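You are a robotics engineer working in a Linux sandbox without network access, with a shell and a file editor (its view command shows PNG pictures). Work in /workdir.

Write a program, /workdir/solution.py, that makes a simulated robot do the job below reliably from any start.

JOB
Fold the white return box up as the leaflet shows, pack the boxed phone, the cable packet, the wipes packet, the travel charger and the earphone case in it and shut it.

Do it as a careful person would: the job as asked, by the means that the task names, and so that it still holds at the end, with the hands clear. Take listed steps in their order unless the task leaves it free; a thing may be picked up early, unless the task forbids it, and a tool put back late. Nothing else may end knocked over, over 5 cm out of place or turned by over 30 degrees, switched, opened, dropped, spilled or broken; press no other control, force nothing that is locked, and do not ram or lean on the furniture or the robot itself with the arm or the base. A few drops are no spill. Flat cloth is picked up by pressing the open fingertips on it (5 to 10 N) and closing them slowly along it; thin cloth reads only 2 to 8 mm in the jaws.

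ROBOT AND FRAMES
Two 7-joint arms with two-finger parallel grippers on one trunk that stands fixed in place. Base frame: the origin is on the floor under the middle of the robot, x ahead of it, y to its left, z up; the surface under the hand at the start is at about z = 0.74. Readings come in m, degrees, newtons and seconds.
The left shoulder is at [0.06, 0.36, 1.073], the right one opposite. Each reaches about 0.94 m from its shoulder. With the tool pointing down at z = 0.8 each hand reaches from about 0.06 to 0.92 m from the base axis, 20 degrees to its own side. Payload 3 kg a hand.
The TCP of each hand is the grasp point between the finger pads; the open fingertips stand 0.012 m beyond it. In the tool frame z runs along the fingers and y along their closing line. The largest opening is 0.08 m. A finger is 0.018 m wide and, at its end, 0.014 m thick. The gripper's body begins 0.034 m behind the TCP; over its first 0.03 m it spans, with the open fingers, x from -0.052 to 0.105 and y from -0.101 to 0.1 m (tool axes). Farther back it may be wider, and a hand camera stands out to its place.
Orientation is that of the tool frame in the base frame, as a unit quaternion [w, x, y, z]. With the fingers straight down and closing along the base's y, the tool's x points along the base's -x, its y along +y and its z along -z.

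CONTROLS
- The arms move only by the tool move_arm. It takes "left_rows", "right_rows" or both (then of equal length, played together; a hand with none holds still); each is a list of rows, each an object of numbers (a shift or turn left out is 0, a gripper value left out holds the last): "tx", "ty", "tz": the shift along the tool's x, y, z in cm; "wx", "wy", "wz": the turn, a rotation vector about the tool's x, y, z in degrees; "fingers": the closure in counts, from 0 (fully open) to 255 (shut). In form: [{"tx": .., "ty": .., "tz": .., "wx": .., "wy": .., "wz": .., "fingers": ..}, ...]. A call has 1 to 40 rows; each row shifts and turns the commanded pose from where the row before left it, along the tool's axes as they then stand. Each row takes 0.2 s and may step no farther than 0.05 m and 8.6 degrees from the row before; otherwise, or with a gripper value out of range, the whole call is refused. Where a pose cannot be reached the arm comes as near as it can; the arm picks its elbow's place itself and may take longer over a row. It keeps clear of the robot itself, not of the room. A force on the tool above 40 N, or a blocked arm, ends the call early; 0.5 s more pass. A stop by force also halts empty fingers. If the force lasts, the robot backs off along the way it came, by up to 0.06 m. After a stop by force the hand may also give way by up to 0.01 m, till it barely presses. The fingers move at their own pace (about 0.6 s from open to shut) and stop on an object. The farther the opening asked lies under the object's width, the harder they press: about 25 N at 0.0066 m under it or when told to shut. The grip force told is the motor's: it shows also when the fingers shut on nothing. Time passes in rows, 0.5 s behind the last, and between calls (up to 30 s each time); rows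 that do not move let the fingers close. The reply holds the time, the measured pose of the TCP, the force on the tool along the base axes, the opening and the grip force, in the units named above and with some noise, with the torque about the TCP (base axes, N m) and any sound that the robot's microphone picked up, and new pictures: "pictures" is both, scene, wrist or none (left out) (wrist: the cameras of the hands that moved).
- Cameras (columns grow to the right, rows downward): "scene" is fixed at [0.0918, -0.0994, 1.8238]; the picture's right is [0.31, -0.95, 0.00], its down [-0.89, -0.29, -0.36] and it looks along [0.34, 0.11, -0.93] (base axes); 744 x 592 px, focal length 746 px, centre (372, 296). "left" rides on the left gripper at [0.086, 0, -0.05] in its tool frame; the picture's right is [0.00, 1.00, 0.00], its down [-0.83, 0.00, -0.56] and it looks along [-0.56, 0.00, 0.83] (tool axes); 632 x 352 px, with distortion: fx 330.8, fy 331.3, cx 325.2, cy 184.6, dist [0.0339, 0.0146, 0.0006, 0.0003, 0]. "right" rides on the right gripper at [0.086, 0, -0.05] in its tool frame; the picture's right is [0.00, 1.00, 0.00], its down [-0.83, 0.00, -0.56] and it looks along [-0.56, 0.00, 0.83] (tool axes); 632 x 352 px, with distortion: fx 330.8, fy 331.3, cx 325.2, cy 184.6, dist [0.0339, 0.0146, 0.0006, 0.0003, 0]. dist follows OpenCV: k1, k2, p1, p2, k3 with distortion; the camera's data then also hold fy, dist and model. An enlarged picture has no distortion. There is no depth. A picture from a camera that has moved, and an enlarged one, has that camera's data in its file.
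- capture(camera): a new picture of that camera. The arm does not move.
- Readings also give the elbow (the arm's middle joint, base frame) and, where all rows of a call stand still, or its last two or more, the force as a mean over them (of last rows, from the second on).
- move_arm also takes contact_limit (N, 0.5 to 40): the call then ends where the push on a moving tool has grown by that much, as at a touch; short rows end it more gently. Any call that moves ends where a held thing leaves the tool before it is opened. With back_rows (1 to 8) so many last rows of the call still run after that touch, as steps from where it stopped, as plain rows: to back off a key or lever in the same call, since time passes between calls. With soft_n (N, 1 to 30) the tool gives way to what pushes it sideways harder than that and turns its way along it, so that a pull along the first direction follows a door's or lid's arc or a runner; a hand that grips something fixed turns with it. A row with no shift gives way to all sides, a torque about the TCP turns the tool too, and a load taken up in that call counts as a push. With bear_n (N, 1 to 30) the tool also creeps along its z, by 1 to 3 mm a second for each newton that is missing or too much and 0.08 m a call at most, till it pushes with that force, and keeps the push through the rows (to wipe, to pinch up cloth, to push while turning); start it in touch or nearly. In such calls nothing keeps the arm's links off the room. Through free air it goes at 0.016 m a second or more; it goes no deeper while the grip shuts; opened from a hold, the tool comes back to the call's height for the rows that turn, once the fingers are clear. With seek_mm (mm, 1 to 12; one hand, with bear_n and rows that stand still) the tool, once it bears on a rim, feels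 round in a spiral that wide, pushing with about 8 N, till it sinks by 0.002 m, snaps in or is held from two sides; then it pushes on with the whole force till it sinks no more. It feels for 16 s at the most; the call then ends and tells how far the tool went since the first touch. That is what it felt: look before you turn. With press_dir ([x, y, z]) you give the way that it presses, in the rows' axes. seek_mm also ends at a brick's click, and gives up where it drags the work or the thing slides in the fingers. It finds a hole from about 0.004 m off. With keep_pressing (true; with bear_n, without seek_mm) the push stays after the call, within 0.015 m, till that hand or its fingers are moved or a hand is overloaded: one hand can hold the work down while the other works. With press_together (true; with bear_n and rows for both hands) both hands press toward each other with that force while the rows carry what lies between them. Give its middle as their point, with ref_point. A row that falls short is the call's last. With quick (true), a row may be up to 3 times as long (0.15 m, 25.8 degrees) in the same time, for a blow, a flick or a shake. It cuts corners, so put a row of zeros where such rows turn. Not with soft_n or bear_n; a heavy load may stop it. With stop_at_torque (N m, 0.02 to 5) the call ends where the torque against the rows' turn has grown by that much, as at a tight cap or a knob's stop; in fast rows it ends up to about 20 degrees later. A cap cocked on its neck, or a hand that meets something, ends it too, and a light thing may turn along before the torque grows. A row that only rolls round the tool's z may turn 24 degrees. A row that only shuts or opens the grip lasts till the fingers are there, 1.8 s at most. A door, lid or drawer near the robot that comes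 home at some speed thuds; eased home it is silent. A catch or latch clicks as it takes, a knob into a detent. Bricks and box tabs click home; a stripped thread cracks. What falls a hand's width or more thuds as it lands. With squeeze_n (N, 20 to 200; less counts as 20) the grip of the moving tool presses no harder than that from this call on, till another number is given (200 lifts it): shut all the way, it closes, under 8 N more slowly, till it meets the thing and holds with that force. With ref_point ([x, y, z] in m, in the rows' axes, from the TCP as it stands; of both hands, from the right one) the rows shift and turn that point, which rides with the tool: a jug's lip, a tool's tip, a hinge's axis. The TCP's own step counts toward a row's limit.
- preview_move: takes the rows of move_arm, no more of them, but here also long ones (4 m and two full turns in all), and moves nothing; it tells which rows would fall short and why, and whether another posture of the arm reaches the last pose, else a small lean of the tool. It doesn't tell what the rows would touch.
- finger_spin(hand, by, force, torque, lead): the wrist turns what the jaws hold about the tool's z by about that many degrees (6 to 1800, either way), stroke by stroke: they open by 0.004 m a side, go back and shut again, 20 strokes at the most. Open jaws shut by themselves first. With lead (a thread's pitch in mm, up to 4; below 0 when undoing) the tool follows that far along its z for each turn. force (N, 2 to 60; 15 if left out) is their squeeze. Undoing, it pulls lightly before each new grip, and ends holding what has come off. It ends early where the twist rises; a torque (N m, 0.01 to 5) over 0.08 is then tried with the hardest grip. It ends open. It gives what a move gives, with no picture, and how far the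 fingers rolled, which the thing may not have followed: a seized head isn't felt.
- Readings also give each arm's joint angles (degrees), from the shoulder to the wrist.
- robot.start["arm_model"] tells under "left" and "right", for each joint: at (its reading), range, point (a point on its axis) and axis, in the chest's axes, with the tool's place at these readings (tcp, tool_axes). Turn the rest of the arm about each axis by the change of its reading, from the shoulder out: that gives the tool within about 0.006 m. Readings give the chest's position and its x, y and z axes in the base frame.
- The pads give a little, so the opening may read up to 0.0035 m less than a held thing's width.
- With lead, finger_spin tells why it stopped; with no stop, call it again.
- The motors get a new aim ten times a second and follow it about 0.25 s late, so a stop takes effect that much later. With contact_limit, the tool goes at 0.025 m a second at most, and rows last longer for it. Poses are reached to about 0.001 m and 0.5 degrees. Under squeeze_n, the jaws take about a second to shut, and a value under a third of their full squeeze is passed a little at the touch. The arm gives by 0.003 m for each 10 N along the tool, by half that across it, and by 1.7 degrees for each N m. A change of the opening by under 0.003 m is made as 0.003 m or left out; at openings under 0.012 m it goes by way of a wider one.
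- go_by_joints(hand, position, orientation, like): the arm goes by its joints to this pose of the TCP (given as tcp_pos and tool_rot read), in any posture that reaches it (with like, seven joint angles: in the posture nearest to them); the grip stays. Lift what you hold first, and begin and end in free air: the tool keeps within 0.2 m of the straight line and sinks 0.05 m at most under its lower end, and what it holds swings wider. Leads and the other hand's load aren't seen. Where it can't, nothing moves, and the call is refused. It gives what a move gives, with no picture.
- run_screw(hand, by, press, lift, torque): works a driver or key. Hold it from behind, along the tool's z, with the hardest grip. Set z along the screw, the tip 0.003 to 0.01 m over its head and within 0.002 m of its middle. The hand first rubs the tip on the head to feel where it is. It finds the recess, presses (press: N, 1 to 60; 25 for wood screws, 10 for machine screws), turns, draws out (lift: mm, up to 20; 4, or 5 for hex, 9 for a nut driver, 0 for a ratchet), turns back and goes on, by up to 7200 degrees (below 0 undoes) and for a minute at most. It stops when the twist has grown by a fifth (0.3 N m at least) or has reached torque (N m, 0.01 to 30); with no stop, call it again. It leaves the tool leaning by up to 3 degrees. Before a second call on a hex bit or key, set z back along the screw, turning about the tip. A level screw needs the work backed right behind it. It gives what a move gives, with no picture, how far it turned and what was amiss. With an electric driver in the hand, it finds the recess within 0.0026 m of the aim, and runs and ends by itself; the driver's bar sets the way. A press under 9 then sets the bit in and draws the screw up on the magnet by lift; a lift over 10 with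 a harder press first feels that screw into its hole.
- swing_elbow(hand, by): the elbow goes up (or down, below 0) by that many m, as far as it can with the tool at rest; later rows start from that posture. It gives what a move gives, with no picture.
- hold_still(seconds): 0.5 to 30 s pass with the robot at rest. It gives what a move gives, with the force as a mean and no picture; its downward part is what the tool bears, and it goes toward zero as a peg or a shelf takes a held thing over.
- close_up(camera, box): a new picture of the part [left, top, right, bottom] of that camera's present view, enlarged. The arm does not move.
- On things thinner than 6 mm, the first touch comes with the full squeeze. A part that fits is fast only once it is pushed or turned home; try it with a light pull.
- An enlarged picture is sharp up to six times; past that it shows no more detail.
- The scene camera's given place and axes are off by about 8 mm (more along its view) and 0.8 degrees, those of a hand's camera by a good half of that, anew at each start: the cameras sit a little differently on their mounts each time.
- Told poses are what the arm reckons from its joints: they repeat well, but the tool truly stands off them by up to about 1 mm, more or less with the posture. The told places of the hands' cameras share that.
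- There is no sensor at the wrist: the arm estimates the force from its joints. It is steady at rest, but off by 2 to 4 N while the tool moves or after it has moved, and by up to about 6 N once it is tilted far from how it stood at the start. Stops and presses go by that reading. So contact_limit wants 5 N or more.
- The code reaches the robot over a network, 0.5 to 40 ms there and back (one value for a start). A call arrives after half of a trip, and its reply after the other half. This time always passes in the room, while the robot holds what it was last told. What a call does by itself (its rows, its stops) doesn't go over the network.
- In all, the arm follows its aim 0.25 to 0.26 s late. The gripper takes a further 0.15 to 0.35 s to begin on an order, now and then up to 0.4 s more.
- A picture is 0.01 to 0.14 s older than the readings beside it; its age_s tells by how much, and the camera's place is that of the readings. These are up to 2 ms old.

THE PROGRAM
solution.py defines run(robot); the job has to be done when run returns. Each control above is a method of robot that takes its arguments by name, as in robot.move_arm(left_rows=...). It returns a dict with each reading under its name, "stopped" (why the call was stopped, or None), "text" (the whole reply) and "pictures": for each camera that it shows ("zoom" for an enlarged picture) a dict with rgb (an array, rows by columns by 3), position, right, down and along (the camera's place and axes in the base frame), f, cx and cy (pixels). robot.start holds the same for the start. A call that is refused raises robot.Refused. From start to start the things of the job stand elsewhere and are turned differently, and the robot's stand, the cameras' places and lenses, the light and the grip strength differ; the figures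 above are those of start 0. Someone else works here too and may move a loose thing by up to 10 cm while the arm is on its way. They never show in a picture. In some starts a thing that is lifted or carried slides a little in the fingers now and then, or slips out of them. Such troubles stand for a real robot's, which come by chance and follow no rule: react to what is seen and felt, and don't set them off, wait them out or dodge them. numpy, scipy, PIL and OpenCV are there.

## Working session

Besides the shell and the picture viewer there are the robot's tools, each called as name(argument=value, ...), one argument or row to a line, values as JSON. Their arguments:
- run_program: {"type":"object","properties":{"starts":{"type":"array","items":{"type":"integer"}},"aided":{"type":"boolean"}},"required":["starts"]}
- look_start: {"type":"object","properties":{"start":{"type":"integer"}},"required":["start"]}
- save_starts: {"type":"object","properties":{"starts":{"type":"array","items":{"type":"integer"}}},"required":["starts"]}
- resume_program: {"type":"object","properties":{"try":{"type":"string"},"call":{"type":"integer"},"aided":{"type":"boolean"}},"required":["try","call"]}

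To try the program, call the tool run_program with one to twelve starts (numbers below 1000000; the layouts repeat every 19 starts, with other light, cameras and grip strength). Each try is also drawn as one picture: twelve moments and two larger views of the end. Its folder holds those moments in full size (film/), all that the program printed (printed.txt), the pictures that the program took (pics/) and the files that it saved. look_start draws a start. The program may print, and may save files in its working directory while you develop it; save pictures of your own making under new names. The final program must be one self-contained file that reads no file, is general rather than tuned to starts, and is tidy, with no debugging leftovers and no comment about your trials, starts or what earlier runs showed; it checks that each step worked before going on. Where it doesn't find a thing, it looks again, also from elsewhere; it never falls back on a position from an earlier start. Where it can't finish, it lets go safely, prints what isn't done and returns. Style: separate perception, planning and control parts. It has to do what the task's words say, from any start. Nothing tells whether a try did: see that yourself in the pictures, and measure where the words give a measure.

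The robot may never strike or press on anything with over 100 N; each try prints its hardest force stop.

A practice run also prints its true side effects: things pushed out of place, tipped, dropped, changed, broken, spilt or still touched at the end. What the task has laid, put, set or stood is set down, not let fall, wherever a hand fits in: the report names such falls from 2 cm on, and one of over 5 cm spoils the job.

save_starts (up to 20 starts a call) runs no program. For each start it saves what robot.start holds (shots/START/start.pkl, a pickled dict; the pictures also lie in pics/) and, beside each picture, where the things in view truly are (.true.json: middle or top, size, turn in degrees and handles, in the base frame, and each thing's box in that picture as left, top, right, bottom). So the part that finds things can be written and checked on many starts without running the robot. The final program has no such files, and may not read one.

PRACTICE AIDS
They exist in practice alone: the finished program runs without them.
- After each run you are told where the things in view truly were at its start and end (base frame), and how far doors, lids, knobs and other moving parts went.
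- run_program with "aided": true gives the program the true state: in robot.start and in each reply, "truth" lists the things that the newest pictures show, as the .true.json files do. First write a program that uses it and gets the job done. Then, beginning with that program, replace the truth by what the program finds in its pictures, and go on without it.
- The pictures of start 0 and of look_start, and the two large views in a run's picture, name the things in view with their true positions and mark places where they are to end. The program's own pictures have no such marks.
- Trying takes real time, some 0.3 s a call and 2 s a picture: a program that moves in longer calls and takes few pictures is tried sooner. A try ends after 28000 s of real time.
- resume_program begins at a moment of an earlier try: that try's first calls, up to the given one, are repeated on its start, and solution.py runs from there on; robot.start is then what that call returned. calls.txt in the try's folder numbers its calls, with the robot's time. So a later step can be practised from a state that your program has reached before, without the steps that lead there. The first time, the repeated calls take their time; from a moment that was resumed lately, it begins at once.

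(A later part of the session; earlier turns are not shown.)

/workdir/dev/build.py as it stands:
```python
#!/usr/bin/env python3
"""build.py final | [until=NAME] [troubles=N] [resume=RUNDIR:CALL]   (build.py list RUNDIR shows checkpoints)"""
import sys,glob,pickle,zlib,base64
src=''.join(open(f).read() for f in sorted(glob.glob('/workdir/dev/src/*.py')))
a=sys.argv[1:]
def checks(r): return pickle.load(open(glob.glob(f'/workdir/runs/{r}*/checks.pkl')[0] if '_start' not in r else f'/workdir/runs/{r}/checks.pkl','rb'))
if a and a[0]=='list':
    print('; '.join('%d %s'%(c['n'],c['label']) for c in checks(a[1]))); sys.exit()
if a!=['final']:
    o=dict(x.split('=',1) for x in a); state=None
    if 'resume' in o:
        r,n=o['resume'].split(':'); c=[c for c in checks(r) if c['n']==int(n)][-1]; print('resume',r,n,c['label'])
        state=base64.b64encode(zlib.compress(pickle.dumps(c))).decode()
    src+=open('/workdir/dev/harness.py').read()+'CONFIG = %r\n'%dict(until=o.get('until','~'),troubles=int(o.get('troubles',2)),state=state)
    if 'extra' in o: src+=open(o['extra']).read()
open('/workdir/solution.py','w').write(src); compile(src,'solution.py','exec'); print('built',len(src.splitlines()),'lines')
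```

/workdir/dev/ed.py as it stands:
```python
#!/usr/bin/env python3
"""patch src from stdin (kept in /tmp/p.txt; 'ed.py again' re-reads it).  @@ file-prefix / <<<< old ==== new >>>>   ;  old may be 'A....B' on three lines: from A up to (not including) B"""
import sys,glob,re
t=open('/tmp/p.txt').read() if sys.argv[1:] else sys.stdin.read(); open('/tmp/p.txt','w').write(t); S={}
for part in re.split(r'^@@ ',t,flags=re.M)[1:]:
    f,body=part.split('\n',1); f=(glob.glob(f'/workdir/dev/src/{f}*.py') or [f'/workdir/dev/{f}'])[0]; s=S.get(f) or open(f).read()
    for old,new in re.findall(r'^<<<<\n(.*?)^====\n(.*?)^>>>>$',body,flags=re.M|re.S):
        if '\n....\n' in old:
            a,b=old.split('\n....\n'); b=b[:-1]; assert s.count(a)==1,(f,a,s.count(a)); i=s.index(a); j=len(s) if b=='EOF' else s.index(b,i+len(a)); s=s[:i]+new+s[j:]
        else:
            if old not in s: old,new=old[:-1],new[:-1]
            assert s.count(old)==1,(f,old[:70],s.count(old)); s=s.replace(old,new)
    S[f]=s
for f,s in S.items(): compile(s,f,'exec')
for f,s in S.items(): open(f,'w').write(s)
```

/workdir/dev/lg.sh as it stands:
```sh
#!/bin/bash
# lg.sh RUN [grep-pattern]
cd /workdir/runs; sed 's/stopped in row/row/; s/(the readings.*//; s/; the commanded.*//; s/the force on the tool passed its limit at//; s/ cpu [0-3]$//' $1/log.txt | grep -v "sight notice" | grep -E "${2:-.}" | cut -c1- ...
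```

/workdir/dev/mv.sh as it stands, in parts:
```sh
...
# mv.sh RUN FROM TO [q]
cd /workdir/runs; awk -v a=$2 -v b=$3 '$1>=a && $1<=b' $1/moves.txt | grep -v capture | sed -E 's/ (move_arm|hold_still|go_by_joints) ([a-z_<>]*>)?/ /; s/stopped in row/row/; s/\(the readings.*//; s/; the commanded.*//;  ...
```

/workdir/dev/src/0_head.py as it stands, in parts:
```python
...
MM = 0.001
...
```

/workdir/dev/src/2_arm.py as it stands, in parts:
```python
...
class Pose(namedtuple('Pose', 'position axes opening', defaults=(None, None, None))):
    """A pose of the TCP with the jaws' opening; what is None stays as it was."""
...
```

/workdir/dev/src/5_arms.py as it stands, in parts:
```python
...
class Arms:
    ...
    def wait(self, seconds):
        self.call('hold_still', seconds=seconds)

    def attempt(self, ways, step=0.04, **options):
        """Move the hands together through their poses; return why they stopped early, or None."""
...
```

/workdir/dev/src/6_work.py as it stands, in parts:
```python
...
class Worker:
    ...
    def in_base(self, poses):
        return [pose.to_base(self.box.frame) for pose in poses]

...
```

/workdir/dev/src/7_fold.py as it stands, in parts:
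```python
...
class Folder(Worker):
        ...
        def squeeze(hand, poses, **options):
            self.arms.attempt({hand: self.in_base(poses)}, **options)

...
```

```bash
cd /workdir/dev; for s in 34 36; do ./lg.sh 070_start$s "lock" 220; done; n=$(grep -n "lock_front" /workdir/runs/070_start36/moves.txt | head -1 | cut -d: -f1); grep "lock_front" /workdir/runs/070_start36/moves.txt | grep -v "capture\|swing\|press" | sed -E 's/ (move_arm|hold_still|go_by_joints) ([a-z_<>]*>)?/ /; s/stopped in row/row/; s/\(the readings.*//; s/; the commanded.*//; s/the force on the tool passed its limit at//; s/ q\[[^]]*\]//g; s/\| [rH].*T\[[^]]*\]//; s/\| r .*w80.0//' | cut -c1-170
```

```text
219 t326 == roll the front wall over and lock it
244 t366 ! lock_front_wall row 5 (left hand): the held thing left the tool
259 t384 ! lock_front_wall row 2 (left hand):  41 N 
267 t394 look lock_front_wall moved 1 err[1.2 -0.3] 0.1 ear-+ -15/-11 inner 93/100 top 87/79
198 t295 == roll the front wall over and lock it
223 t334 ! lock_front_wall row 6 (left hand): the held thing left the tool
232 t345 ! lock_front_wall row 1 (left hand):  40 N 
234 t349 ! lock_front_wall row 10 (left hand):  44 N 
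236 t353 ! lock_front_wall row 11 (left hand):  45 N 
238 t358 ! lock_front_wall row 11 (left hand):  46 N 
244 t367 ! lock_front_wall  heard: click, click
252 t378 look lock_front_wall moved 2 err[1.3 -0.0] 0.5 inner 93/99 top 87/80
199 t296.7 rise r [-0.1 37.1 109.9] F[-1 0 -0] w79.8  
214 t312.4 lock_front_wall l [0.3 -194.9 62.2] F[-1 -0 0] w0.0   
215 t316.3 lock_front_wall l [-0.2 -71.8 71.8] F[-0 -4 5] w43.4   
216 t320.0 lock_front_wall l [0.0 -75.3 33.3] F[-0 6 9] w15.4   
217 t323.5 wait l [-0.2 -78.2 30.7] F[-2 1 7] w8.7 | r [-0.3 159.8 16.5] F[7 2 29] w79.8  
218 t325.2 lock_front_wall l [0.5 -76.9 29.7] F[-2 3 2] w15.4   
219 t327.1 lock_front_wall l [0.3 -78.2 25.2] F[0 2 9] w9.0   
220 t328.5 lock_front_wall l [0.3 -76.9 29.0] F[-0 3 0] w15.4   
221 t330.4 lock_front_wall l [0.4 -78.4 25.1] F[1 1 7] w9.0   
222 t331.7 lock_front_wall l [0.4 -76.8 29.2] F[1 3 -0] w15.4   
223 t333.7 lock_front_wall l [0.3 -78.8 25.0] F[0 -1 -1] w8.7  row 6 (left hand): the held thing left the tool
224 t335.2 lock_front_wall l [-0.2 -78.6 24.9] F[8 -6 20] w9.0   
225 t336.7 wait l [-0.1 -78.6 25.0] F[6 -5 19] w9.0 | r [-0.1 160.0 17.0] F[-1 -0 1] w79.5  
226 t337.7 lock_front_wall l [-0.2 -78.6 24.9] F[7 -7 27] w9.0   
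227 t339.2 wait l [-0.4 -78.5 24.7] F[7 -7 27] w9.0 | r [-0.1 160.1 17.0] F[-1 0 1] w79.5  
228 t340.1 lock_front_wall l [-0.5 -78.5 24.6] F[5 -8 31] w9.0   
229 t341.6 wait l [-0.7 -78.3 24.1] F[4 -7 30] w9.0 | r [0.0 160.1 17.0] F[0 0 1] w79.8  
230 t342.4 lock_front_wall l [-0.8 -78.3 24.0] F[4 -7 38] w9.0   
231 t343.9 wait l [-0.9 -78.2 23.8] F[2 -6 31] w9.0 | r [0.0 160.1 17.0] F[-0 0 1] w79.8  
232 t345.1 lock_front_wall l [-0.9 -78.0 23.8] F[-1 -0 -0] w9.0  row 1 (left hand):  40 N 
233 t346.6 wait l [-0.8 -78.3 23.8] F[-1 -0 -1] w9.0 | r [-0.4 160.0 17.0] F[1 2 3] w79.8  
234 t349.4 lock_front_wall l [-1.0 -78.1 23.8] F[-1 2 1] w9.0  row 10 (left hand):  44 N 
235 t350.9 wait l [-1.8 -78.3 23.7] F[2 -0 0] w9.0 | r [-0.5 160.0 16.9] F[-0 1 2] w79.8  
236 t353.4 lock_front_wall l [-1.9 -78.2 23.5] F[-1 -1 1] w9.0  row 11 (left hand):  45 N 
237 t354.9 wait l [-1.9 -78.4 23.5] F[-0 -2 4] w9.0 | r [-0.4 160.2 16.9] F[1 0 4] w79.8  
238 t357.6 lock_front_wall l [-1.9 -78.4 24.2] F[-1 -1 -2] w9.2  row 11 (left hand):  46 N 
239 t359.1 wait l [-1.9 -78.4 23.3] F[1 -2 -1] w9.2 | r [-0.4 160.0 17.0] F[0 0 3] w79.8  
240 t360.5 lock_front_wall l [-0.0 -78.3 27.3] F[-0 -2 0] w15.1   
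241 t362.4 lock_front_wall l [-0.8 -78.2 23.6] F[1 0 7] w10.4   
242 t363.7 lock_front_wall l [-0.5 -77.9 27.4] F[0 -0 -1] w15.4   
243 t365.7 lock_front_wall l [-0.6 -78.1 23.4] F[0 0 7] w9.8   
244 t366.8 lock_front_wall l [-0.6 -78.2 23.1] F[3 -3 21] w10.1   heard: click, click
245 t368.3 wait l [-0.7 -78.2 23.1] F[3 -4 21] w10.1 | r [-0.3 160.0 16.9] F[-1 0 2] w79.5  
246 t370.4 lock_front_wall l [-0.5 -78.3 23.3] F[-0 0 0] w39.8   
247 t371.7 rise l [-0.4 -78.3 108.2] F[-2 -2 0] w39.8   
```

```bash
cd /workdir/dev; python3 ed.py <<'END'
@@ 7
<<<<
            self.arms.attempt({hand: self.in_base(poses)}, **options)

        def seat
====
            return self.arms.attempt({hand: self.in_base(poses)}, **options)

        def seat
>>>>
<<<<
                squeeze(hand, [Pose(aim)], step=2 * MM)
                self.arms.wait(1)
                if self.arms.clicks >= clicks:
                    return True
====
                stopped = squeeze(hand, [Pose(aim)], step=2 * MM)
                self.arms.wait(1)
                if stopped or self.arms.clicks >= clicks:
                    break
>>>>
<<<<
            return False

        def action(hand):
            path = (reroll
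====
            return self.arms.clicks >= clicks

        def action(hand):
            path = (reroll
>>>>
END
cat src/0_head.py src/1_models.py
```

```text
"""Fold the white return box as its leaflet shows, pack five things in it and shut it.

Lengths are in metres and angles in degrees. The box frame has its origin on the table under the
middle of the box's floor, x across the box, y toward the lid and z up.
"""
import itertools
from collections import namedtuple
from functools import partial

import cv2
import numpy as np
from scipy.optimize import least_squares
from scipy.spatial.transform import Rotation

# ======================================================================================
# Geometry
# ======================================================================================

MM = 0.001
X, Y, UP = np.eye(3)
TABLE_Z = 0.74
HANDS = ('left', 'right')
SIDE = {'left': 1, 'right': -1}
OTHER = {'left': 'right', 'right': 'left'}


class Failed(Exception):
    """A step did not work."""


def vec(*values):
    return np.array(values, float)


def unit(v):
    return np.asarray(v, float) / np.linalg.norm(v)


def cos_sin(angle):
    return np.cos(np.radians(angle)), np.sin(np.radians(angle))


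def wrap(angle, period=360):
    return (angle + period / 2) % period - period / 2


def ramp(value, low, high):
    """0 up to `low`, 1 from `high` on, and linear between."""
    return float(np.clip((value - low) / (high - low), 0, 1))


def turn(axis, angle):
    """Matrix of a turn about a unit axis."""
    x, y, z = axis
    k = np.array([[0, -z, y], [z, 0, -x], [-y, x, 0]])
    c, s = cos_sin(angle)
    return np.eye(3) + s * k + (1 - c) * k @ k


def from_rotvec(v):
    return Rotation.from_rotvec(np.radians(v)).as_matrix()


def to_rotvec(matrix):
    return np.degrees(Rotation.from_matrix(matrix).as_rotvec())


def edge_normals(polygon):
    """Outward unit normals of the edges of a convex polygon, each from a corner to the next."""
    along = np.roll(polygon, -1, 0) - polygon
    normals = np.column_stack([along[:, 1], -along[:, 0]]) / np.linalg.norm(along, axis=1)[:, None]
    return normals * np.sign(((polygon - polygon.mean(0)) * normals).sum(1))[:, None]


def outside(points, polygon):
    """About how far points lie outside a convex polygon in the xy plane; below 0 inside."""
    normals = edge_normals(polygon[:, :2])
    return (points[..., :2] @ normals.T - (polygon[:, :2] * normals).sum(1)).max(-1)


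def polygon_gap(a, b):
    """About how far two convex polygons in the xy plane lie apart; below 0 where they overlap."""
    def one_way(p, q):
        normals = edge_normals(p[:, :2])
        return ((q[:, :2] @ normals.T).min(0) - (p[:, :2] * normals).sum(1)).max()
    return max(one_way(a, b), one_way(b, a))


def rectangle(x0, x1, y0, y1):
    return np.array([[x0, y0, 0], [x1, y0, 0], [x1, y1, 0], [x0, y1, 0]], float)


class Frame(namedtuple('Frame', 'x y yaw')):
    """A place and heading on the table."""

    @property
    def origin(self):
        return vec(self.x, self.y, TABLE_Z)

    @property
    def axes(self):
        return turn(UP, self.yaw)

    def to_base(self, points):
        return np.asarray(points) @ self.axes.T + self.origin

    def from_base(self, points):
        return (np.asarray(points) - self.origin) @ self.axes


# ======================================================================================
# Models: the box and the things to pack
# ======================================================================================

BOARD = 3 * MM
Panel = namedtuple('Panel', 'parent hinge out outline')


def blank_panels():
    """The panels of the flat blank. Each folds up about a hinge that lies across its `out`."""
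    def panel(parent, hinge, out, outline):
        return Panel(parent, vec(*hinge, 1.5) * MM, out, np.array(outline, float) * MM)

    def strip(parent, y0, y1, w0, w1):
        return panel(parent, (0, y0), Y * np.sign(y1 - y0), [(-w0, y0), (w0, y0), (w1, y1), (-w1, y1)])

    panels = {'floor': strip(None, -81.5, 81.5, 101.5, 101.5),
              'front': strip('floor', -81.5, -134.5, 103.5, 103.5),
              'top': strip('front', -134.5, -141, 99.5, 99.5),
              'inner': strip('top', -141, -192.5, 99, 96),
              'back': strip('floor', 81.5, 134.5, 102, 102),
              'lid': strip('back', 134.5, 288, 98, 98),
              'flap': strip('lid', 288, 332.5, 92.5, 80.5)}
    side = np.array([(101.5, -79), (154.5, -79), (154.5, 79), (101.5, 79)])
    ear = np.array([(105.5, 78), (153, 78), (153, 118), (143, 138), (105.5, 138)])
    wing = np.array([(97, 141), (106, 142.5), (114, 148), (122, 155.5), (132, 170.5), (142.5, 189),
                     (142.5, 263.5), (97, 281)])
    for k in (1, -1):
        panels['side', k] = panel('floor', (k * 101.5, 0), k * X, side * (k, 1))
        panels['wing', k] = panel('lid', (k * 97, 0), k * X, wing * (k, 1))
        for end in (1, -1):
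            panels['ear', k, end] = panel(('side', k), (0, end * 78), end * Y, ear * (k, end))
    return panels


def rim_samples(panels, spacing=5 * MM):
    """Points along the panels' cut edges and hinges: panel, place, outward way, and the hinge if on one."""
    samples = {}
    for name, panel in panels.items():
        points, normals, hinges = [], [], []
        meeting = [n for n, p in panels.items() if p.parent == name] + ([name] if panel.parent else [])
        corners = panel.outline
        for a, b, normal in zip(corners, np.roll(corners, -1, 0), edge_normals(corners)):
            count = max(1, int(np.linalg.norm(b - a) / spacing))
            on = [n for n in meeting if all(abs((vec(*c, 0) - panels[n].hinge) @ panels[n].out) < 2 * MM
                                            for c in (a, b))]
            for share in (np.arange(count) + 0.5) / count:
                point = a + (b - a) * share
                on_tab = name == 'inner' and normal[1] < -0.9 and 0.039 < abs(point[0]) < 0.073
                points.append((*(point + normal * 3 * MM * on_tab), BOARD / 2))
                normals.append((*normal, 0))
                hinges.append(on[0] if on else None)
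        samples[name] = np.array(points), np.array(normals), hinges
    return samples


PANELS = blank_panels()
RIMS = rim_samples(PANELS)


def family(*names):
    """These panels and all that hang on them."""
    found = set(names)
    for name, panel in PANELS.items():
        if panel.parent in found:
            found.add(name)
    return found


class Box(namedtuple('Box', 'frame folds')):
    """The box's place and its fold angles by panel; 'tip' is how far the tray rears up about its back hinge."""

    def fold(self, name):
        return self.folds.get(name, 0.0)

    def moved(self, frame):
        return Box(frame, self.folds)

    def folded(self, folds):
        return Box(self.frame, {**self.folds, **folds})

    def placements(self):
        """For each panel the turn and shift that take it from the flat blank to the base frame."""
        placed = {}
        for name, panel in PANELS.items():
            if panel.parent is None:
                axes, origin = self.frame.axes, self.frame.origin
                hinge, bend = PANELS['back'].hinge, turn(X, -self.fold('tip'))
            else:
                axes, origin = placed[panel.parent]
                angle = self.fold(name) + (self.fold('tip') if name == 'back' else 0)
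                hinge, bend = panel.hinge, turn(np.cross(panel.out, UP), angle)
            placed[name] = axes @ bend, origin + axes @ (hinge - bend @ hinge)
        return placed

    def points(self, panels=PANELS):
        """Points on these panels and along their rims, in the base frame."""
        placed = self.placements()
        rims = {name: RIMS[name][0] for name in panels}
        return np.concatenate([np.vstack([rim, *np.linspace(rim[::3], rim.mean(0), 4)[1:3]]) @ placed[name][0].T
                               + placed[name][1] for name, rim in rims.items()])


class Thing(namedtuple('Thing', 'size corner edge tests')):
    """A block with rounded corners and edges, and tests for its warmth, green and light against the table's."""

    def footprint(self, frame, margin=0.0):
        length, width = self.size[:2] / 2 + margin
        return frame.to_base(rectangle(-length, length, -width, width))

    def points(self, frame):
        """Points along the rim of its top, in the base frame."""
        corners = self.footprint(frame) + UP * self.size[2]
        return np.linspace(corners, np.roll(corners, 1, 0), 16).reshape(-1, 3)

    def core(self):
        """Points round its middle whose hull, grown by the edge radius, is its shape."""
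        arc = np.column_stack([*cos_sin(np.linspace(0, 90, 5)), np.zeros(5)]) * (self.corner - self.edge)
        octant = arc + self.size / 2 - vec(self.corner, self.corner, self.edge)
        return np.concatenate([octant * k for k in itertools.product((-1, 1), repeat=3)])


def black(limit, warmest=1):
    """A test for black; the lower the limits, the less shadow passes it."""
    return lambda warm, green, light: ((light + 1.5 * warm < limit) & (light < 0) & (warm > -0.9) & (warm < warmest)
                                       & (np.abs(green) < 0.25))


THINGS = {
    'wipes packet': Thing(vec(55, 40, 18) * MM, MM, MM, [lambda warm, green, light: (green > 0.28) & (warm < 0)]),
    'earphone case': Thing(vec(54, 42, 22) * MM, 13 * MM, 5 * MM,
                           [lambda warm, green, light: (green < -0.15) & (warm > -0.65) & (light > -0.8)]),
    'travel charger': Thing(vec(46, 34, 22) * MM, 2 * MM, 2 * MM, [black(-0.7), black(-0.9), black(-1.2), black(-0.7, -0.48)]),
    'cable packet': Thing(vec(80, 34, 20) * MM, MM, MM, [lambda warm, green, light: (warm > 0.5) & (green > 0.05)]),
    'boxed phone': Thing(vec(132, 58, 17) * MM, MM, MM, [lambda warm, green, light: (warm < -0.8) & (np.abs(green) < 0.3)])}
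BOARD_WARMTH = -0.44
LEAFLET_WIDTH, LEAFLET_HEIGHT, LEAFLET_DEPTH = 0.42, 0.27, 0.125


class Room(namedtuple('Room', 'near right left leaflet')):
    """The bare table's near, right and left bounds (a wall stands on the right) and the leaflet's foot."""

    def inset(self, points):
        """How far points lie within the bare table."""
        return np.min([points[..., 0] - self.near, points[..., 1] - self.right, self.left - points[..., 1]], 0)

    def bears(self, place):
        """Whether a thing may lie there."""
        return self.inset(place) > -0.02 and self.leaflet_gap(place) > 0

    def leaflet_gap(self, points):
        """About how far points lie from the leaflet, which stands like a tent."""
        x, y, z = np.moveaxis(self.leaflet.from_base(points), -1, 0)
        slope = (np.abs(x - LEAFLET_DEPTH) - LEAFLET_DEPTH) * LEAFLET_HEIGHT + z * LEAFLET_DEPTH
        gaps = np.array([slope / np.hypot(LEAFLET_HEIGHT, LEAFLET_DEPTH), np.abs(y) - LEAFLET_WIDTH / 2])
        beside = np.where(gaps.min(0) > 0, np.hypot(*gaps), gaps.max(0))
        return np.maximum(beside, z - LEAFLET_HEIGHT)
```

```bash
cd /workdir/dev; cat src/3_see.py
```

```text
# ======================================================================================
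# Perception
# ======================================================================================

class View:
    """A picture with its camera, put right by what is known of how that camera sits on its mount."""

    def __init__(self, picture, camera, opening=None):
        self.camera = camera
        self.rgb = picture['rgb'].astype(np.float32)
        self.told = np.array(picture['position']), np.column_stack([picture[k] for k in ('right', 'down', 'along')])
        self.focal = vec(picture['f'], picture.get('fy', picture['f']))
        self.centre = vec(picture['cx'], picture['cy']) - 0.5
        self.dist = np.array(picture.get('dist', np.zeros(5)), float)
        self.correct(np.zeros(6))
        self.usable = np.zeros(self.rgb.shape[:2], np.uint8)
        self.usable[2:-2, 2:-2] = 1
        if opening is not None:
            self.hide_fingers(opening)
        log = np.log(cv2.GaussianBlur(self.rgb, (0, 0), 0.7) + 4)
        red, green, blue = np.moveaxis(log, -1, 0)
        self.colour = np.dstack([red - blue, green - (red + blue) / 2, log.mean(-1)])
        self.tint = self.board = self.brown = None
        self.table_edge = -np.inf

    def correct(self, mount):
        """Apply a shift (m) and a turn (degrees), both in the camera's own axes."""
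        position, axes = self.told
        self.position, self.axes = position + axes @ mount[:3], axes @ from_rotvec(mount[3:])

    def balance(self, table_colour):
        """Sort the pixels into board and brown (the table and the board's cut edges)."""
        self.tint = self.colour - table_colour.astype(np.float32)
        warmth, green = self.tint[..., 0], np.abs(self.tint[..., 1])
        self.board = (np.abs(warmth - BOARD_WARMTH) < 0.21) & (green < 0.12) & (self.tint[..., 2] > -0.45)
        self.brown = (warmth > -0.23) & (warmth < 0.55) & (green < 0.16)

    def hide_fingers(self, opening):
        for k in (1, -1):
            corners = [(x, k * (opening / 2 + y), z) for x in (-0.014, 0.016)
                       for y, z in ((-0.004, 0.016), (0.018, 0.016), (-0.004, -0.015), (0.03, -0.015))]
            in_camera = (np.array(corners) - CAMERA_ON_TOOL[0]) @ CAMERA_ON_TOOL[1]
            self.hide(self.project(in_camera @ self.told[1].T + self.told[0]))

    def hide_arm(self, posture, pose):
        """Mark the pixels that the other arm may cover."""
        centres = np.concatenate([posture.balls(), pose.tip_corners(), pose.tip_corners() - 0.02 * pose.axes[:, 2]])
        for centre, radius in zip(centres, np.append(BALL_RADII + 0.01, [0.018] * 8)):
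            if (centre - self.position) @ self.axes[:, 2] > radius + 0.005:
                self.hide(self.project(centre + radius * BALL))

    def hide_box(self, box, point):
        """Mark the pixels of the panels that stand between the camera and a point."""
        for name, (axes, shift) in box.placements().items():
            if ((self.position - shift) @ axes[:, 2]) * ((point - shift) @ axes[:, 2]) < 0:
                corners = np.array([(*corner, z) for corner in PANELS[name].outline for z in (0, BOARD)])
                self.hide(self.project(corners @ axes.T + shift))

    def hide(self, pixels):
        cv2.fillConvexPoly(self.usable, cv2.convexHull(np.clip(pixels, -3000, 3000).astype(np.int32)), 0)

    def pinhole(self, points):
        local = (points - self.position) @ self.axes
        return local[..., :2] / np.maximum(local[..., 2:], 0.005) * self.focal + self.centre

    def project(self, points):
        x, y = np.moveaxis(np.clip((self.pinhole(points) - self.centre) / self.focal, -3, 3), -1, 0)
        k1, k2, p1, p2, _ = self.dist
        r2 = x * x + y * y
        gain = 1 + r2 * (k1 + k2 * r2)
        return np.stack([x * gain + 2 * p1 * x * y + p2 * (r2 + 2 * x * x),
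                         y * gain + 2 * p2 * x * y + p1 * (r2 + 2 * y * y)], -1) * self.focal + self.centre

    def ground(self, pixels, height=0.0):
        """Where the rays through pixels meet the plane at this height over the table."""
        flat = (np.asarray(pixels, float).reshape(-1, 1, 2) - self.centre) / self.focal
        flat = cv2.undistortPoints(flat, np.eye(3), self.dist).reshape(-1, 2)
        rays = np.column_stack([flat, np.ones(len(flat))]) @ self.axes.T
        return self.position + rays * ((TABLE_Z + height - self.position[2]) / np.minimum(rays[:, 2], -0.02))[:, None]

    def at(self, image, pixels):
        """An image's nearest values at pixels; those of its border beyond it."""
        rows, columns = image.shape[:2]
        u, v = np.moveaxis(np.rint(pixels).astype(np.int32), -1, 0)
        return image[np.clip(v, 0, rows - 1), np.clip(u, 0, columns - 1)]

    def between(self, image, pixels):
        """An image's values at a two-dimensional array of pixels, interpolated."""
        return cv2.remap(image, pixels.astype(np.float32), None, cv2.INTER_LINEAR, borderMode=cv2.BORDER_REPLICATE)


BALL = np.array([unit(v) for v in itertools.product((-1, 0, 1), repeat=3) if any(v)])


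def ground_grid(x0, x1, y0, y1, step):
    return np.stack(np.meshgrid(np.arange(x0, x1, step), np.arange(y0, y1, step), [TABLE_Z], indexing='ij'), -1)[:, :, 0]


def table_colour(views):
    """The table's colour as one camera sees it: the commonest warm colour ahead of the robot."""
    samples = []
    for view in views:
        pixels = view.project(ground_grid(0.4, 0.95, -0.55, 0.45, 0.006))
        samples.append(view.at(view.colour, pixels)[view.at(view.usable, pixels) > 0])
    samples = np.concatenate(samples)
    samples = samples[(samples[:, 0] > np.percentile(samples[:, 0], 88) - 0.15) & (np.abs(samples[:, 1]) < 0.15)]
    return np.median(samples, 0)


def best_frame(views, on, off, xs, ys, yaws):
    """Of a grid of frames, the one that best puts the points `on` on board and the points `off` on brown."""
    step, low = 0.004, vec(0.1, -0.9)
    grid = ground_grid(low[0], 1.3, low[1], 0.8, step)
    points, signs = np.concatenate([on, off]), np.repeat([1 / len(on), -1 / len(off)], [len(on), len(off)])
    scores = np.zeros((len(yaws), len(xs), len(ys)))
    for view in views:
        pixels = view.project(grid)
        evidence = view.at((view.board * 1.0 - view.brown) * view.usable, pixels).astype(np.float32)
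        evidence = cv2.GaussianBlur(evidence, (0, 0), 1)
        foot, height = view.position[:2], view.position[2] - TABLE_Z
        for i, yaw in enumerate(yaws):
            for point, sign in zip(points @ turn(UP, yaw).T, signs):
                cells = [(foot[a] + (values + point[a] - foot[a]) * height / (height - point[2]) - low[a]) / step
                         for a, values in enumerate((xs, ys))]
                rows, columns = (np.clip(np.rint(c).astype(int), 0, n - 1) for c, n in zip(cells, evidence.shape))
                scores[i] += sign * evidence[rows][:, columns]
    i, j, k = np.unravel_index(scores.argmax(), scores.shape)
    return Frame(xs[j], ys[k], yaws[i])


# ---- the box: its rim is followed in the pictures, where board meets brown ----

Rim = namedtuple('Rim', 'panel flat place outward along on_table')
Trace = namedtuple('Trace', 'view panel flat pixel normal offset')


def panel_depths(placed, origin, targets):
    """For rays from a point through targets: how far beyond its target each meets each panel (inf: not at all)."""
    rays = targets - origin
    lengths = np.linalg.norm(rays, axis=1)
    depths = np.full((len(targets), len(PANELS)), np.inf)
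    for i, (name, (axes, shift)) in enumerate(placed.items()):
        start, ways = (origin - shift) @ axes, rays @ axes
        share = (BOARD / 2 - start[2]) / np.where(np.abs(ways[:, 2]) < 1e-9, 1e-9, ways[:, 2])
        hit = (outside(start + ways * share[:, None], PANELS[name].outline) < 0.3 * MM) & (share > 0)
        depths[hit, i] = ((share - 1) * lengths)[hit]
    return depths


def visible_rim(eye, box, panels=PANELS):
    """The points of the box's rim that should show board on one side and brown on the other, seen from `eye`."""
    placed = box.placements()
    parts = []
    for i, name in enumerate(PANELS):
        axes, shift = placed[name]
        points, normals, hinges = RIMS[name]
        sight = (eye - shift) @ axes - points
        sight /= np.linalg.norm(sight, axis=1)[:, None]
        flat = points + UP * np.sign(sight[:, 2:]) * BOARD / 2
        cut = np.array([h is None for h in hinges])
        bent = np.array([h is not None and abs(box.fold(h)) > 30 for h in hinges])
        keep = (np.abs(sight[:, 2]) > 0.2) & (cut | bent) & (name in panels)
        shows_cut = cut & ((sight * normals).sum(1) > 0.4)
        parts.append([a[keep] for a in (np.full(len(flat), i), flat, flat @ axes.T + shift, normals @ axes.T,
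                                        np.cross(UP, normals) @ axes.T, shows_cut)])
    panel, flat, place, outward, along, shows_cut = (np.concatenate(a) for a in zip(*parts))
    rows = np.arange(len(panel))
    inner, outer = (panel_depths(placed, eye, place + outward * d) for d in (-2.5 * MM, 4 * MM))
    inner[rows, panel] = outer[rows, panel] = np.inf
    on_table = np.isinf(outer).all(1)
    keep = (inner.min(1) > 0) & (on_table | (shows_cut & (outer.min(1) > 3 * MM)))
    return Rim(*(a[keep] for a in (panel, flat, place, outward, along, on_table)))


def trace_rim(view, box, reach, panels=PANELS):
    """Look for the rim within `reach` of where it should be; `offset` is how far out it lies (nan: not found)."""
    rim = visible_rim(view.position, box, panels)
    pixel = view.project(rim.place)
    seen = view.at(view.usable, pixel) > 0
    rim, pixel = Rim(*(a[seen] for a in rim)), pixel[seen]
    if not seen.any():
        return Trace(view, rim.panel, rim.flat, pixel, pixel, np.zeros(0))
    along, outward = (view.project(rim.place + way * MM) - pixel for way in (rim.along, rim.outward))
    normal = along[:, ::-1] * (1, -1) / np.linalg.norm(along, axis=1)[:, None]
    normal *= np.sign((normal * outward).sum(1))[:, None]
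    scale = view.focal[0] / ((rim.place - view.position) @ view.axes[:, 2])
    half = int(np.clip(reach * scale.max(), 2, 40)) + 6
    steps = np.arange(-half, half + 1)
    line = pixel[:, None] + normal[:, None] * steps[:, None]
    board, brown, usable = (view.at(image, line) > 0 for image in (view.board, view.brown, view.usable))

    def shifted(a, by):
        return np.roll(a, -by, 1)

    light, over_floor = view.at(view.colour[..., 2], line), view.ground(pixel)[:, :1] < view.table_edge + 4 * MM
    brown |= over_floor & rim.on_table[:, None] & (np.abs(light - shifted(light, -3)) > 0.15)
    change = ~shifted(brown, -1) & brown & shifted(board, -3) & shifted(board, -4) & shifted(usable, -4)
    change &= shifted(usable, 2) & (shifted(brown, 1) | ~rim.on_table[:, None])
    change &= (np.abs(steps) <= half - 5) & (np.abs(steps - 0.5) <= reach * scale[:, None] + 1.5)
    at = np.where(change, np.abs(steps - 0.5), 1e9).argmin(1).clip(5, 2 * half - 5)
    colours = view.between(view.rgb, line)[np.arange(len(at))[:, None], at[:, None] + np.arange(-4, 2)]
    contrast = colours[:, 0] - colours[:, -1]
    share = ((colours - colours[:, -1:]) * contrast[:, None]).sum(2) / ((contrast ** 2).sum(1)[:, None] + 1)
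    found = np.where(change.any(1), steps[at] - 4.5 + share.clip(0, 1).sum(1), np.nan)
    return Trace(view, rim.panel, rim.flat, pixel + normal * found[:, None], normal, found / scale)


def rim_errors(trace, placed):
    """How far, in pixels, the model's rim lies from the one that was found."""
    found = ~np.isnan(trace.offset)
    axes, shifts = (np.array(a)[trace.panel[found]] for a in zip(*placed.values()))
    pixel = trace.view.project(np.einsum('nij,nj->ni', axes, trace.flat[found]) + shifts)
    return ((pixel - trace.pixel[found]) * trace.normal[found]).sum(1)


def fit_box(views, box, reaches, folds=(), panels=PANELS, mounts=None, anchor=None):
    """Refine the box's frame and the named folds; with `mounts`, also how the cameras sit (changed in place).

    The frame stays at `anchor` in the ways in which the pictures do not speak against it.
    """
    def tempered(error, soft):
        return np.sign(error) * soft * np.sqrt(np.log1p((error / soft) ** 2))

    cameras = list(mounts or ())
    spread = np.concatenate([[0.02, 0.02, 5], [2.5] * len(folds), [0.005, 0.005, 0.005, 0.6, 0.6, 0.6] * len(cameras)])
    start = np.concatenate([box.frame, [box.fold(name) for name in folds], np.zeros(6 * len(cameras))])
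    now = np.concatenate([np.zeros(3 + len(folds))] + [mounts[camera] for camera in cameras]) / spread

    def apply(change):
        values = start + change * spread
        for camera, mount in zip(cameras, values[3 + len(folds):].reshape(-1, 6)):
            mounts[camera] = mount
            for view in views:
                if view.camera == camera:
                    view.correct(mount)
        return Box(Frame(*values[:3]), {**box.folds, **dict(zip(folds, values[3:]))})

    for reach in reaches:
        traces = [trace_rim(view, apply(now), reach, panels) for view in views]
        soft = max(0.6, reach / (3 * MM))

        def errors(change):
            placed = apply(change).placements()
            error = np.concatenate([rim_errors(trace, placed) for trace in traces])
            drift = np.subtract((start + change * spread)[:3], anchor) / (0.6 * MM, 0.6 * MM, 0.2) if anchor else []
            return np.concatenate([tempered(error, soft), change, tempered(np.array(drift), 2.5)])

        now = least_squares(errors, now, max_nfev=12, xtol=1e-4, ftol=1e-4).x
    return apply(now)


def support(views, box, panels=PANELS, reach=1.5 * MM):
    """How many rim points the pictures bear out, and how many they should show."""
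    offsets = np.concatenate([trace_rim(view, box, reach, panels).offset for view in views])
    return int((np.abs(offsets) <= reach).sum()), len(offsets)


def scan_folds(views, box, spans, panels):
    """The box with some folds at the angles, within their spans, which the pictures of these panels bear out best.

    Angles near the expected ones are tried first. None if the pictures bear out no angle of a wide span.
    """
    def score(guess):
        found, due = support(views, guess, panels, 2.5 * MM)
        return found - 0.3 * (due - found) - 0.05 * sum(abs(guess.fold(name) - box.fold(name)) for name in spans)

    for spread, share in ((10, 0.6), (180, 0.35)):
        grid = [np.arange(max(low, box.fold(name) - spread), min(high, box.fold(name) + spread) + 1, 2)
                for name, (low, high) in spans.items()]
        best = max((box.folded(dict(zip(spans, angles))) for angles in itertools.product(*grid)), key=score)
        found, due = support(views, best, panels, 2.5 * MM)
        if found > max(12, share * due):
            return best
    return box if all(high - low < 30 for low, high in spans.values()) else None


def board_share(views, box, panel):
    """How much of a panel, where the model has it, shows as board."""
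    points = box.points([panel])[len(RIMS[panel][0]):]
    seen = [view.at(view.board, pixels)[view.at(view.usable, pixels) > 0] for view in views for pixels in [view.project(points)]]
    return np.concatenate([[False], *seen]).mean()


def search_box(views, box, xs, ys, yaws):
    """The box at the frame, of a grid, that fits the pictures best."""
    rim = visible_rim(np.mean([view.position for view in views], 0), box)
    picked = np.flatnonzero(rim.on_table)[::3]
    on, off = (box.frame.from_base(rim.place[picked] + rim.outward[picked] * d) for d in (-8 * MM, 8 * MM))
    return box.moved(best_frame(views, on, off, xs, ys, yaws))


def locate_box(views, box, spans=None):
    """The box near where it was, or None. The folds in `spans` may lie anywhere between their two angles."""
    spans = spans or {}
    sure, loose = set(PANELS) - family(*spans), [name for name in box.folds if name not in (*spans, 'top')]
    chains = [('front', 'inner'), ('back', 'lid')]
    chains += [(name,) for name in PANELS if name not in sum(chains, ())]
    groups = [group for group in ([name for name in chain if name in spans] for chain in chains) if group]
    for far in (False, True):
        guess, anchor, reaches = box, box.frame, (8 * MM, 3 * MM)
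        if far:
            x, y, yaw = box.frame
            shifts = np.arange(-0.13, 0.13, 0.005)
            guess = search_box(views, box, x + shifts, y + shifts, yaw + np.arange(-45, 46, 2))
            anchor, reaches = None, (16 * MM, *reaches)
        guess = fit_box(views, guess, reaches, [name for name in loose if name in sure], sure, anchor=anchor)
        for i, names in enumerate(groups):
            panels = family(*names) - family(*sum(groups[i + 1:], []))
            guess = guess and scan_folds(views, guess, {name: spans[name] for name in names}, panels)
        if guess:
            guess = guess.folded({name: box.fold(name) for name in loose})
            guess = fit_box(views, guess, (3 * MM, 2 * MM), [*spans, *loose], anchor=anchor)
            found, due = support(views, guess)
            if found > max(25, 0.4 * due):
                return guess.folded({name: box.fold(name) for name in loose})
    return None


# ---- the table and the leaflet ----

def find_room(views):
    step = 0.004
    grid = ground_grid(0.15, 1.1, -0.95, 0.8, step)
    brown = np.any([view.at(view.brown * view.usable, view.project(grid)) for view in views], 0)
    brown = cv2.morphologyEx(brown.astype(np.uint8), cv2.MORPH_OPEN, np.ones((3, 3), np.uint8))
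    _, labels, stats, _ = cv2.connectedComponentsWithStats(brown)
    brown = (brown > 0) & (stats[labels, cv2.CC_STAT_AREA] > 0.01 / step ** 2)
    if not brown.any():
        raise Failed('the table is not in sight')
    xs, ys = grid[:, 0, 0], grid[0, :, 1]
    rows, columns = brown[brown.any(1)], brown[:, brown.any(0)]
    near = np.percentile(xs[columns.argmax(0)], 20)
    right = np.percentile(ys[rows.argmax(1)], 30)
    left = np.percentile(ys[::-1][rows[:, ::-1].argmax(1)], 70)
    across = np.linspace(-0.2, 0.2, 21)
    paper = [(0.008, y, 0) for y in across]
    bare = [(-0.008, y, 0) for y in across] + [(0.004, k * y, 0) for k in (1, -1) for y in (0.22, 0.23, 0.24)]
    leaflet = best_frame(views, np.array(paper), np.array(bare), np.arange(near + 0.34, near + 0.65, step),
                         np.arange(-0.45, 0.35, step), np.arange(-16, 16.1, 1))
    return Room(near, right, left, leaflet)


# ---- the things: a rounded block is fitted to each blob of the right colour ----

Sighting = namedtuple('Sighting', 'frame level tilt misfit whole')
WAYS = np.column_stack(cos_sin(np.arange(0, 360, 10)))


def fit_thing(view, thing, outline, level, fallen):
    """Fit the thing to how far a blob's outline reaches in each direction.

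    It lies flat at this level over the table, unless it has `fallen`: then it may lie higher, and tilted.
    """
    tips = outline[(outline @ WAYS.T).argmax(0)]
    reach = (tips * WAYS).sum(1) + 0.5
    cut = view.at(cv2.erode(view.usable, np.ones((7, 7), np.uint8)), tips) == 0
    core, middle = thing.core(), UP * (level + thing.size[2] / 2)

    def errors(values):
        x, y, yaw, blur, *perch = values
        points = core @ from_rotvec([*perch[1:], 0]).T + UP * perch[0] * MM if perch else core
        points = Frame(x, y, yaw).to_base(points + middle)
        scale = view.focal[0] / np.maximum((points - view.position) @ view.axes[:, 2], 0.01)
        error = (view.project(points) @ WAYS.T + thing.edge * scale[:, None]).max(0) - blur - reach
        return np.append(np.where(cut, np.minimum(error, 0), error) / scale.mean() / MM, [2 * blur, *np.divide(perch, 12)])

    def fit(starts):
        return min((least_squares(errors, start, x_scale=[MM, MM, 2, 1, 2, 4, 4][:len(start)], loss='soft_l1', max_nfev=25)
                    for start in starts), key=lambda fit: fit.cost)

    x, y, _ = view.ground(outline, middle[2]).mean(0)
    best, tilt = fit([x, y, yaw, 0] for yaw in (0, 45, 90, 135)), np.zeros(3)
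    if fallen and cut.mean() < 0.15:
        perched = fit([*best.x[:3], 0, 10, a, b] for a in (-15, 15) for b in (-15, 15))
        if perched.cost < best.cost / 2 and 3 < perched.x[4] < 40:
            best, level, tilt = perched, level + perched.x[4] * MM, turn(UP, perched.x[2]) @ vec(*perched.x[5:], 0)
    return Sighting(Frame(*best.x[:3]), level, tilt, np.abs(best.fun).sum() / max(1, (~cut).sum()) * MM, 1 - cut.mean())


def sight_thing(view, name, allowed, level=0.0, fallen=False):
    """The best sighting of the thing at a place that is `allowed`, or None."""
    thing = THINGS[name]
    contours, sightings = [], []
    for test in thing.tests:
        mask = test(*np.moveaxis(view.tint, -1, 0)) * view.usable
        mask = cv2.morphologyEx(mask, cv2.MORPH_CLOSE, np.ones((3, 3), np.uint8))
        mask = cv2.morphologyEx(mask, cv2.MORPH_OPEN, np.ones((3, 3), np.uint8))
        contours += cv2.findContours(mask, cv2.RETR_EXTERNAL, cv2.CHAIN_APPROX_NONE)[0]
    for contour in contours:
        hull = cv2.convexHull(contour)
        if cv2.contourArea(contour) < max(60, 0.55 * cv2.contourArea(hull)):
            continue
        ground = view.ground(hull, level + thing.size[2])
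        share = cv2.contourArea(ground[:, :2].astype(np.float32)) / np.prod(thing.size[:2])
        if 0.3 < share < 3 and allowed(ground.mean(0)):
            sightings.append(fit_thing(view, thing, hull[:, 0].astype(float), level, fallen))
    sightings = [s for s in sightings if s.misfit < 2.5 * MM and s.whole > 0.3]
    return min(sightings, key=lambda s: s.misfit / s.whole, default=None)


def lies_at(view, name, frame, level):
    """Whether the thing's colour shows all over where its top should be."""
    thing = THINGS[name]
    top = frame.origin + UP * (level + thing.size[2])
    pixels = view.project(np.linspace(top, thing.points(frame) + UP * level, 8)[2:-1].reshape(-1, 3))
    pixels = pixels[view.at(view.usable, pixels) > 0]
    return len(pixels) > 100 and thing.tests[0](*view.at(view.tint, pixels).T).mean() > 0.7


class Eyes:
    """The two hand cameras, with what has been learnt of their mounts and their colours."""

    def __init__(self, arms):
        self.arms = arms
        self.mounts = {hand: np.zeros(6) for hand in HANDS}
        self.table, self.table_edge = {}, -np.inf

    def view(self, hand):
        view = View(self.arms.picture(hand), hand, self.arms.pose(hand).opening)
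        view.correct(self.mounts[hand])
        view.table_edge = self.table_edge
        view.hide_arm(self.arms.posture(OTHER[hand]), self.arms.pose(OTHER[hand]))
        if hand in self.table:
            view.balance(self.table[hand])
        return view

    def learn_colours(self, views):
        for hand in HANDS:
            self.table[hand] = table_colour([view for view in views if view.camera == hand])
        for view in views:
            view.balance(self.table[view.camera])

    def find_blank(self, views):
        """The flat blank, wherever it lies on the table, or None. The cameras' mounts are fitted along."""
        box = search_box(views, Box(Frame(0.55, 0, 0), {}), np.arange(0.3, 0.9, 0.008), np.arange(-0.4, 0.35, 0.008),
                         np.arange(0, 360, 3.0))
        box = fit_box(views, box, (12 * MM, 5 * MM, 2 * MM), mounts=self.mounts)
        found, due = support(views, box, reach=3 * MM)
        return box if found > max(100, 0.4 * due) else None

    def calibrate(self, views, box):
        """Fit the cameras' mounts to views of the flat blank from several sides; None if they do not agree."""
        box = fit_box(views, box, (12 * MM, 5 * MM, 2 * MM, 1.5 * MM), mounts=self.mounts)
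        shares = [np.divide(*np.add(support([view], box, reach=3 * MM), 10)) for view in views]
        return box if min(shares) > 0.35 else None
```

```bash
cd /workdir/dev; python3 build.py troubles=12
```

```text
built 2406 lines
```

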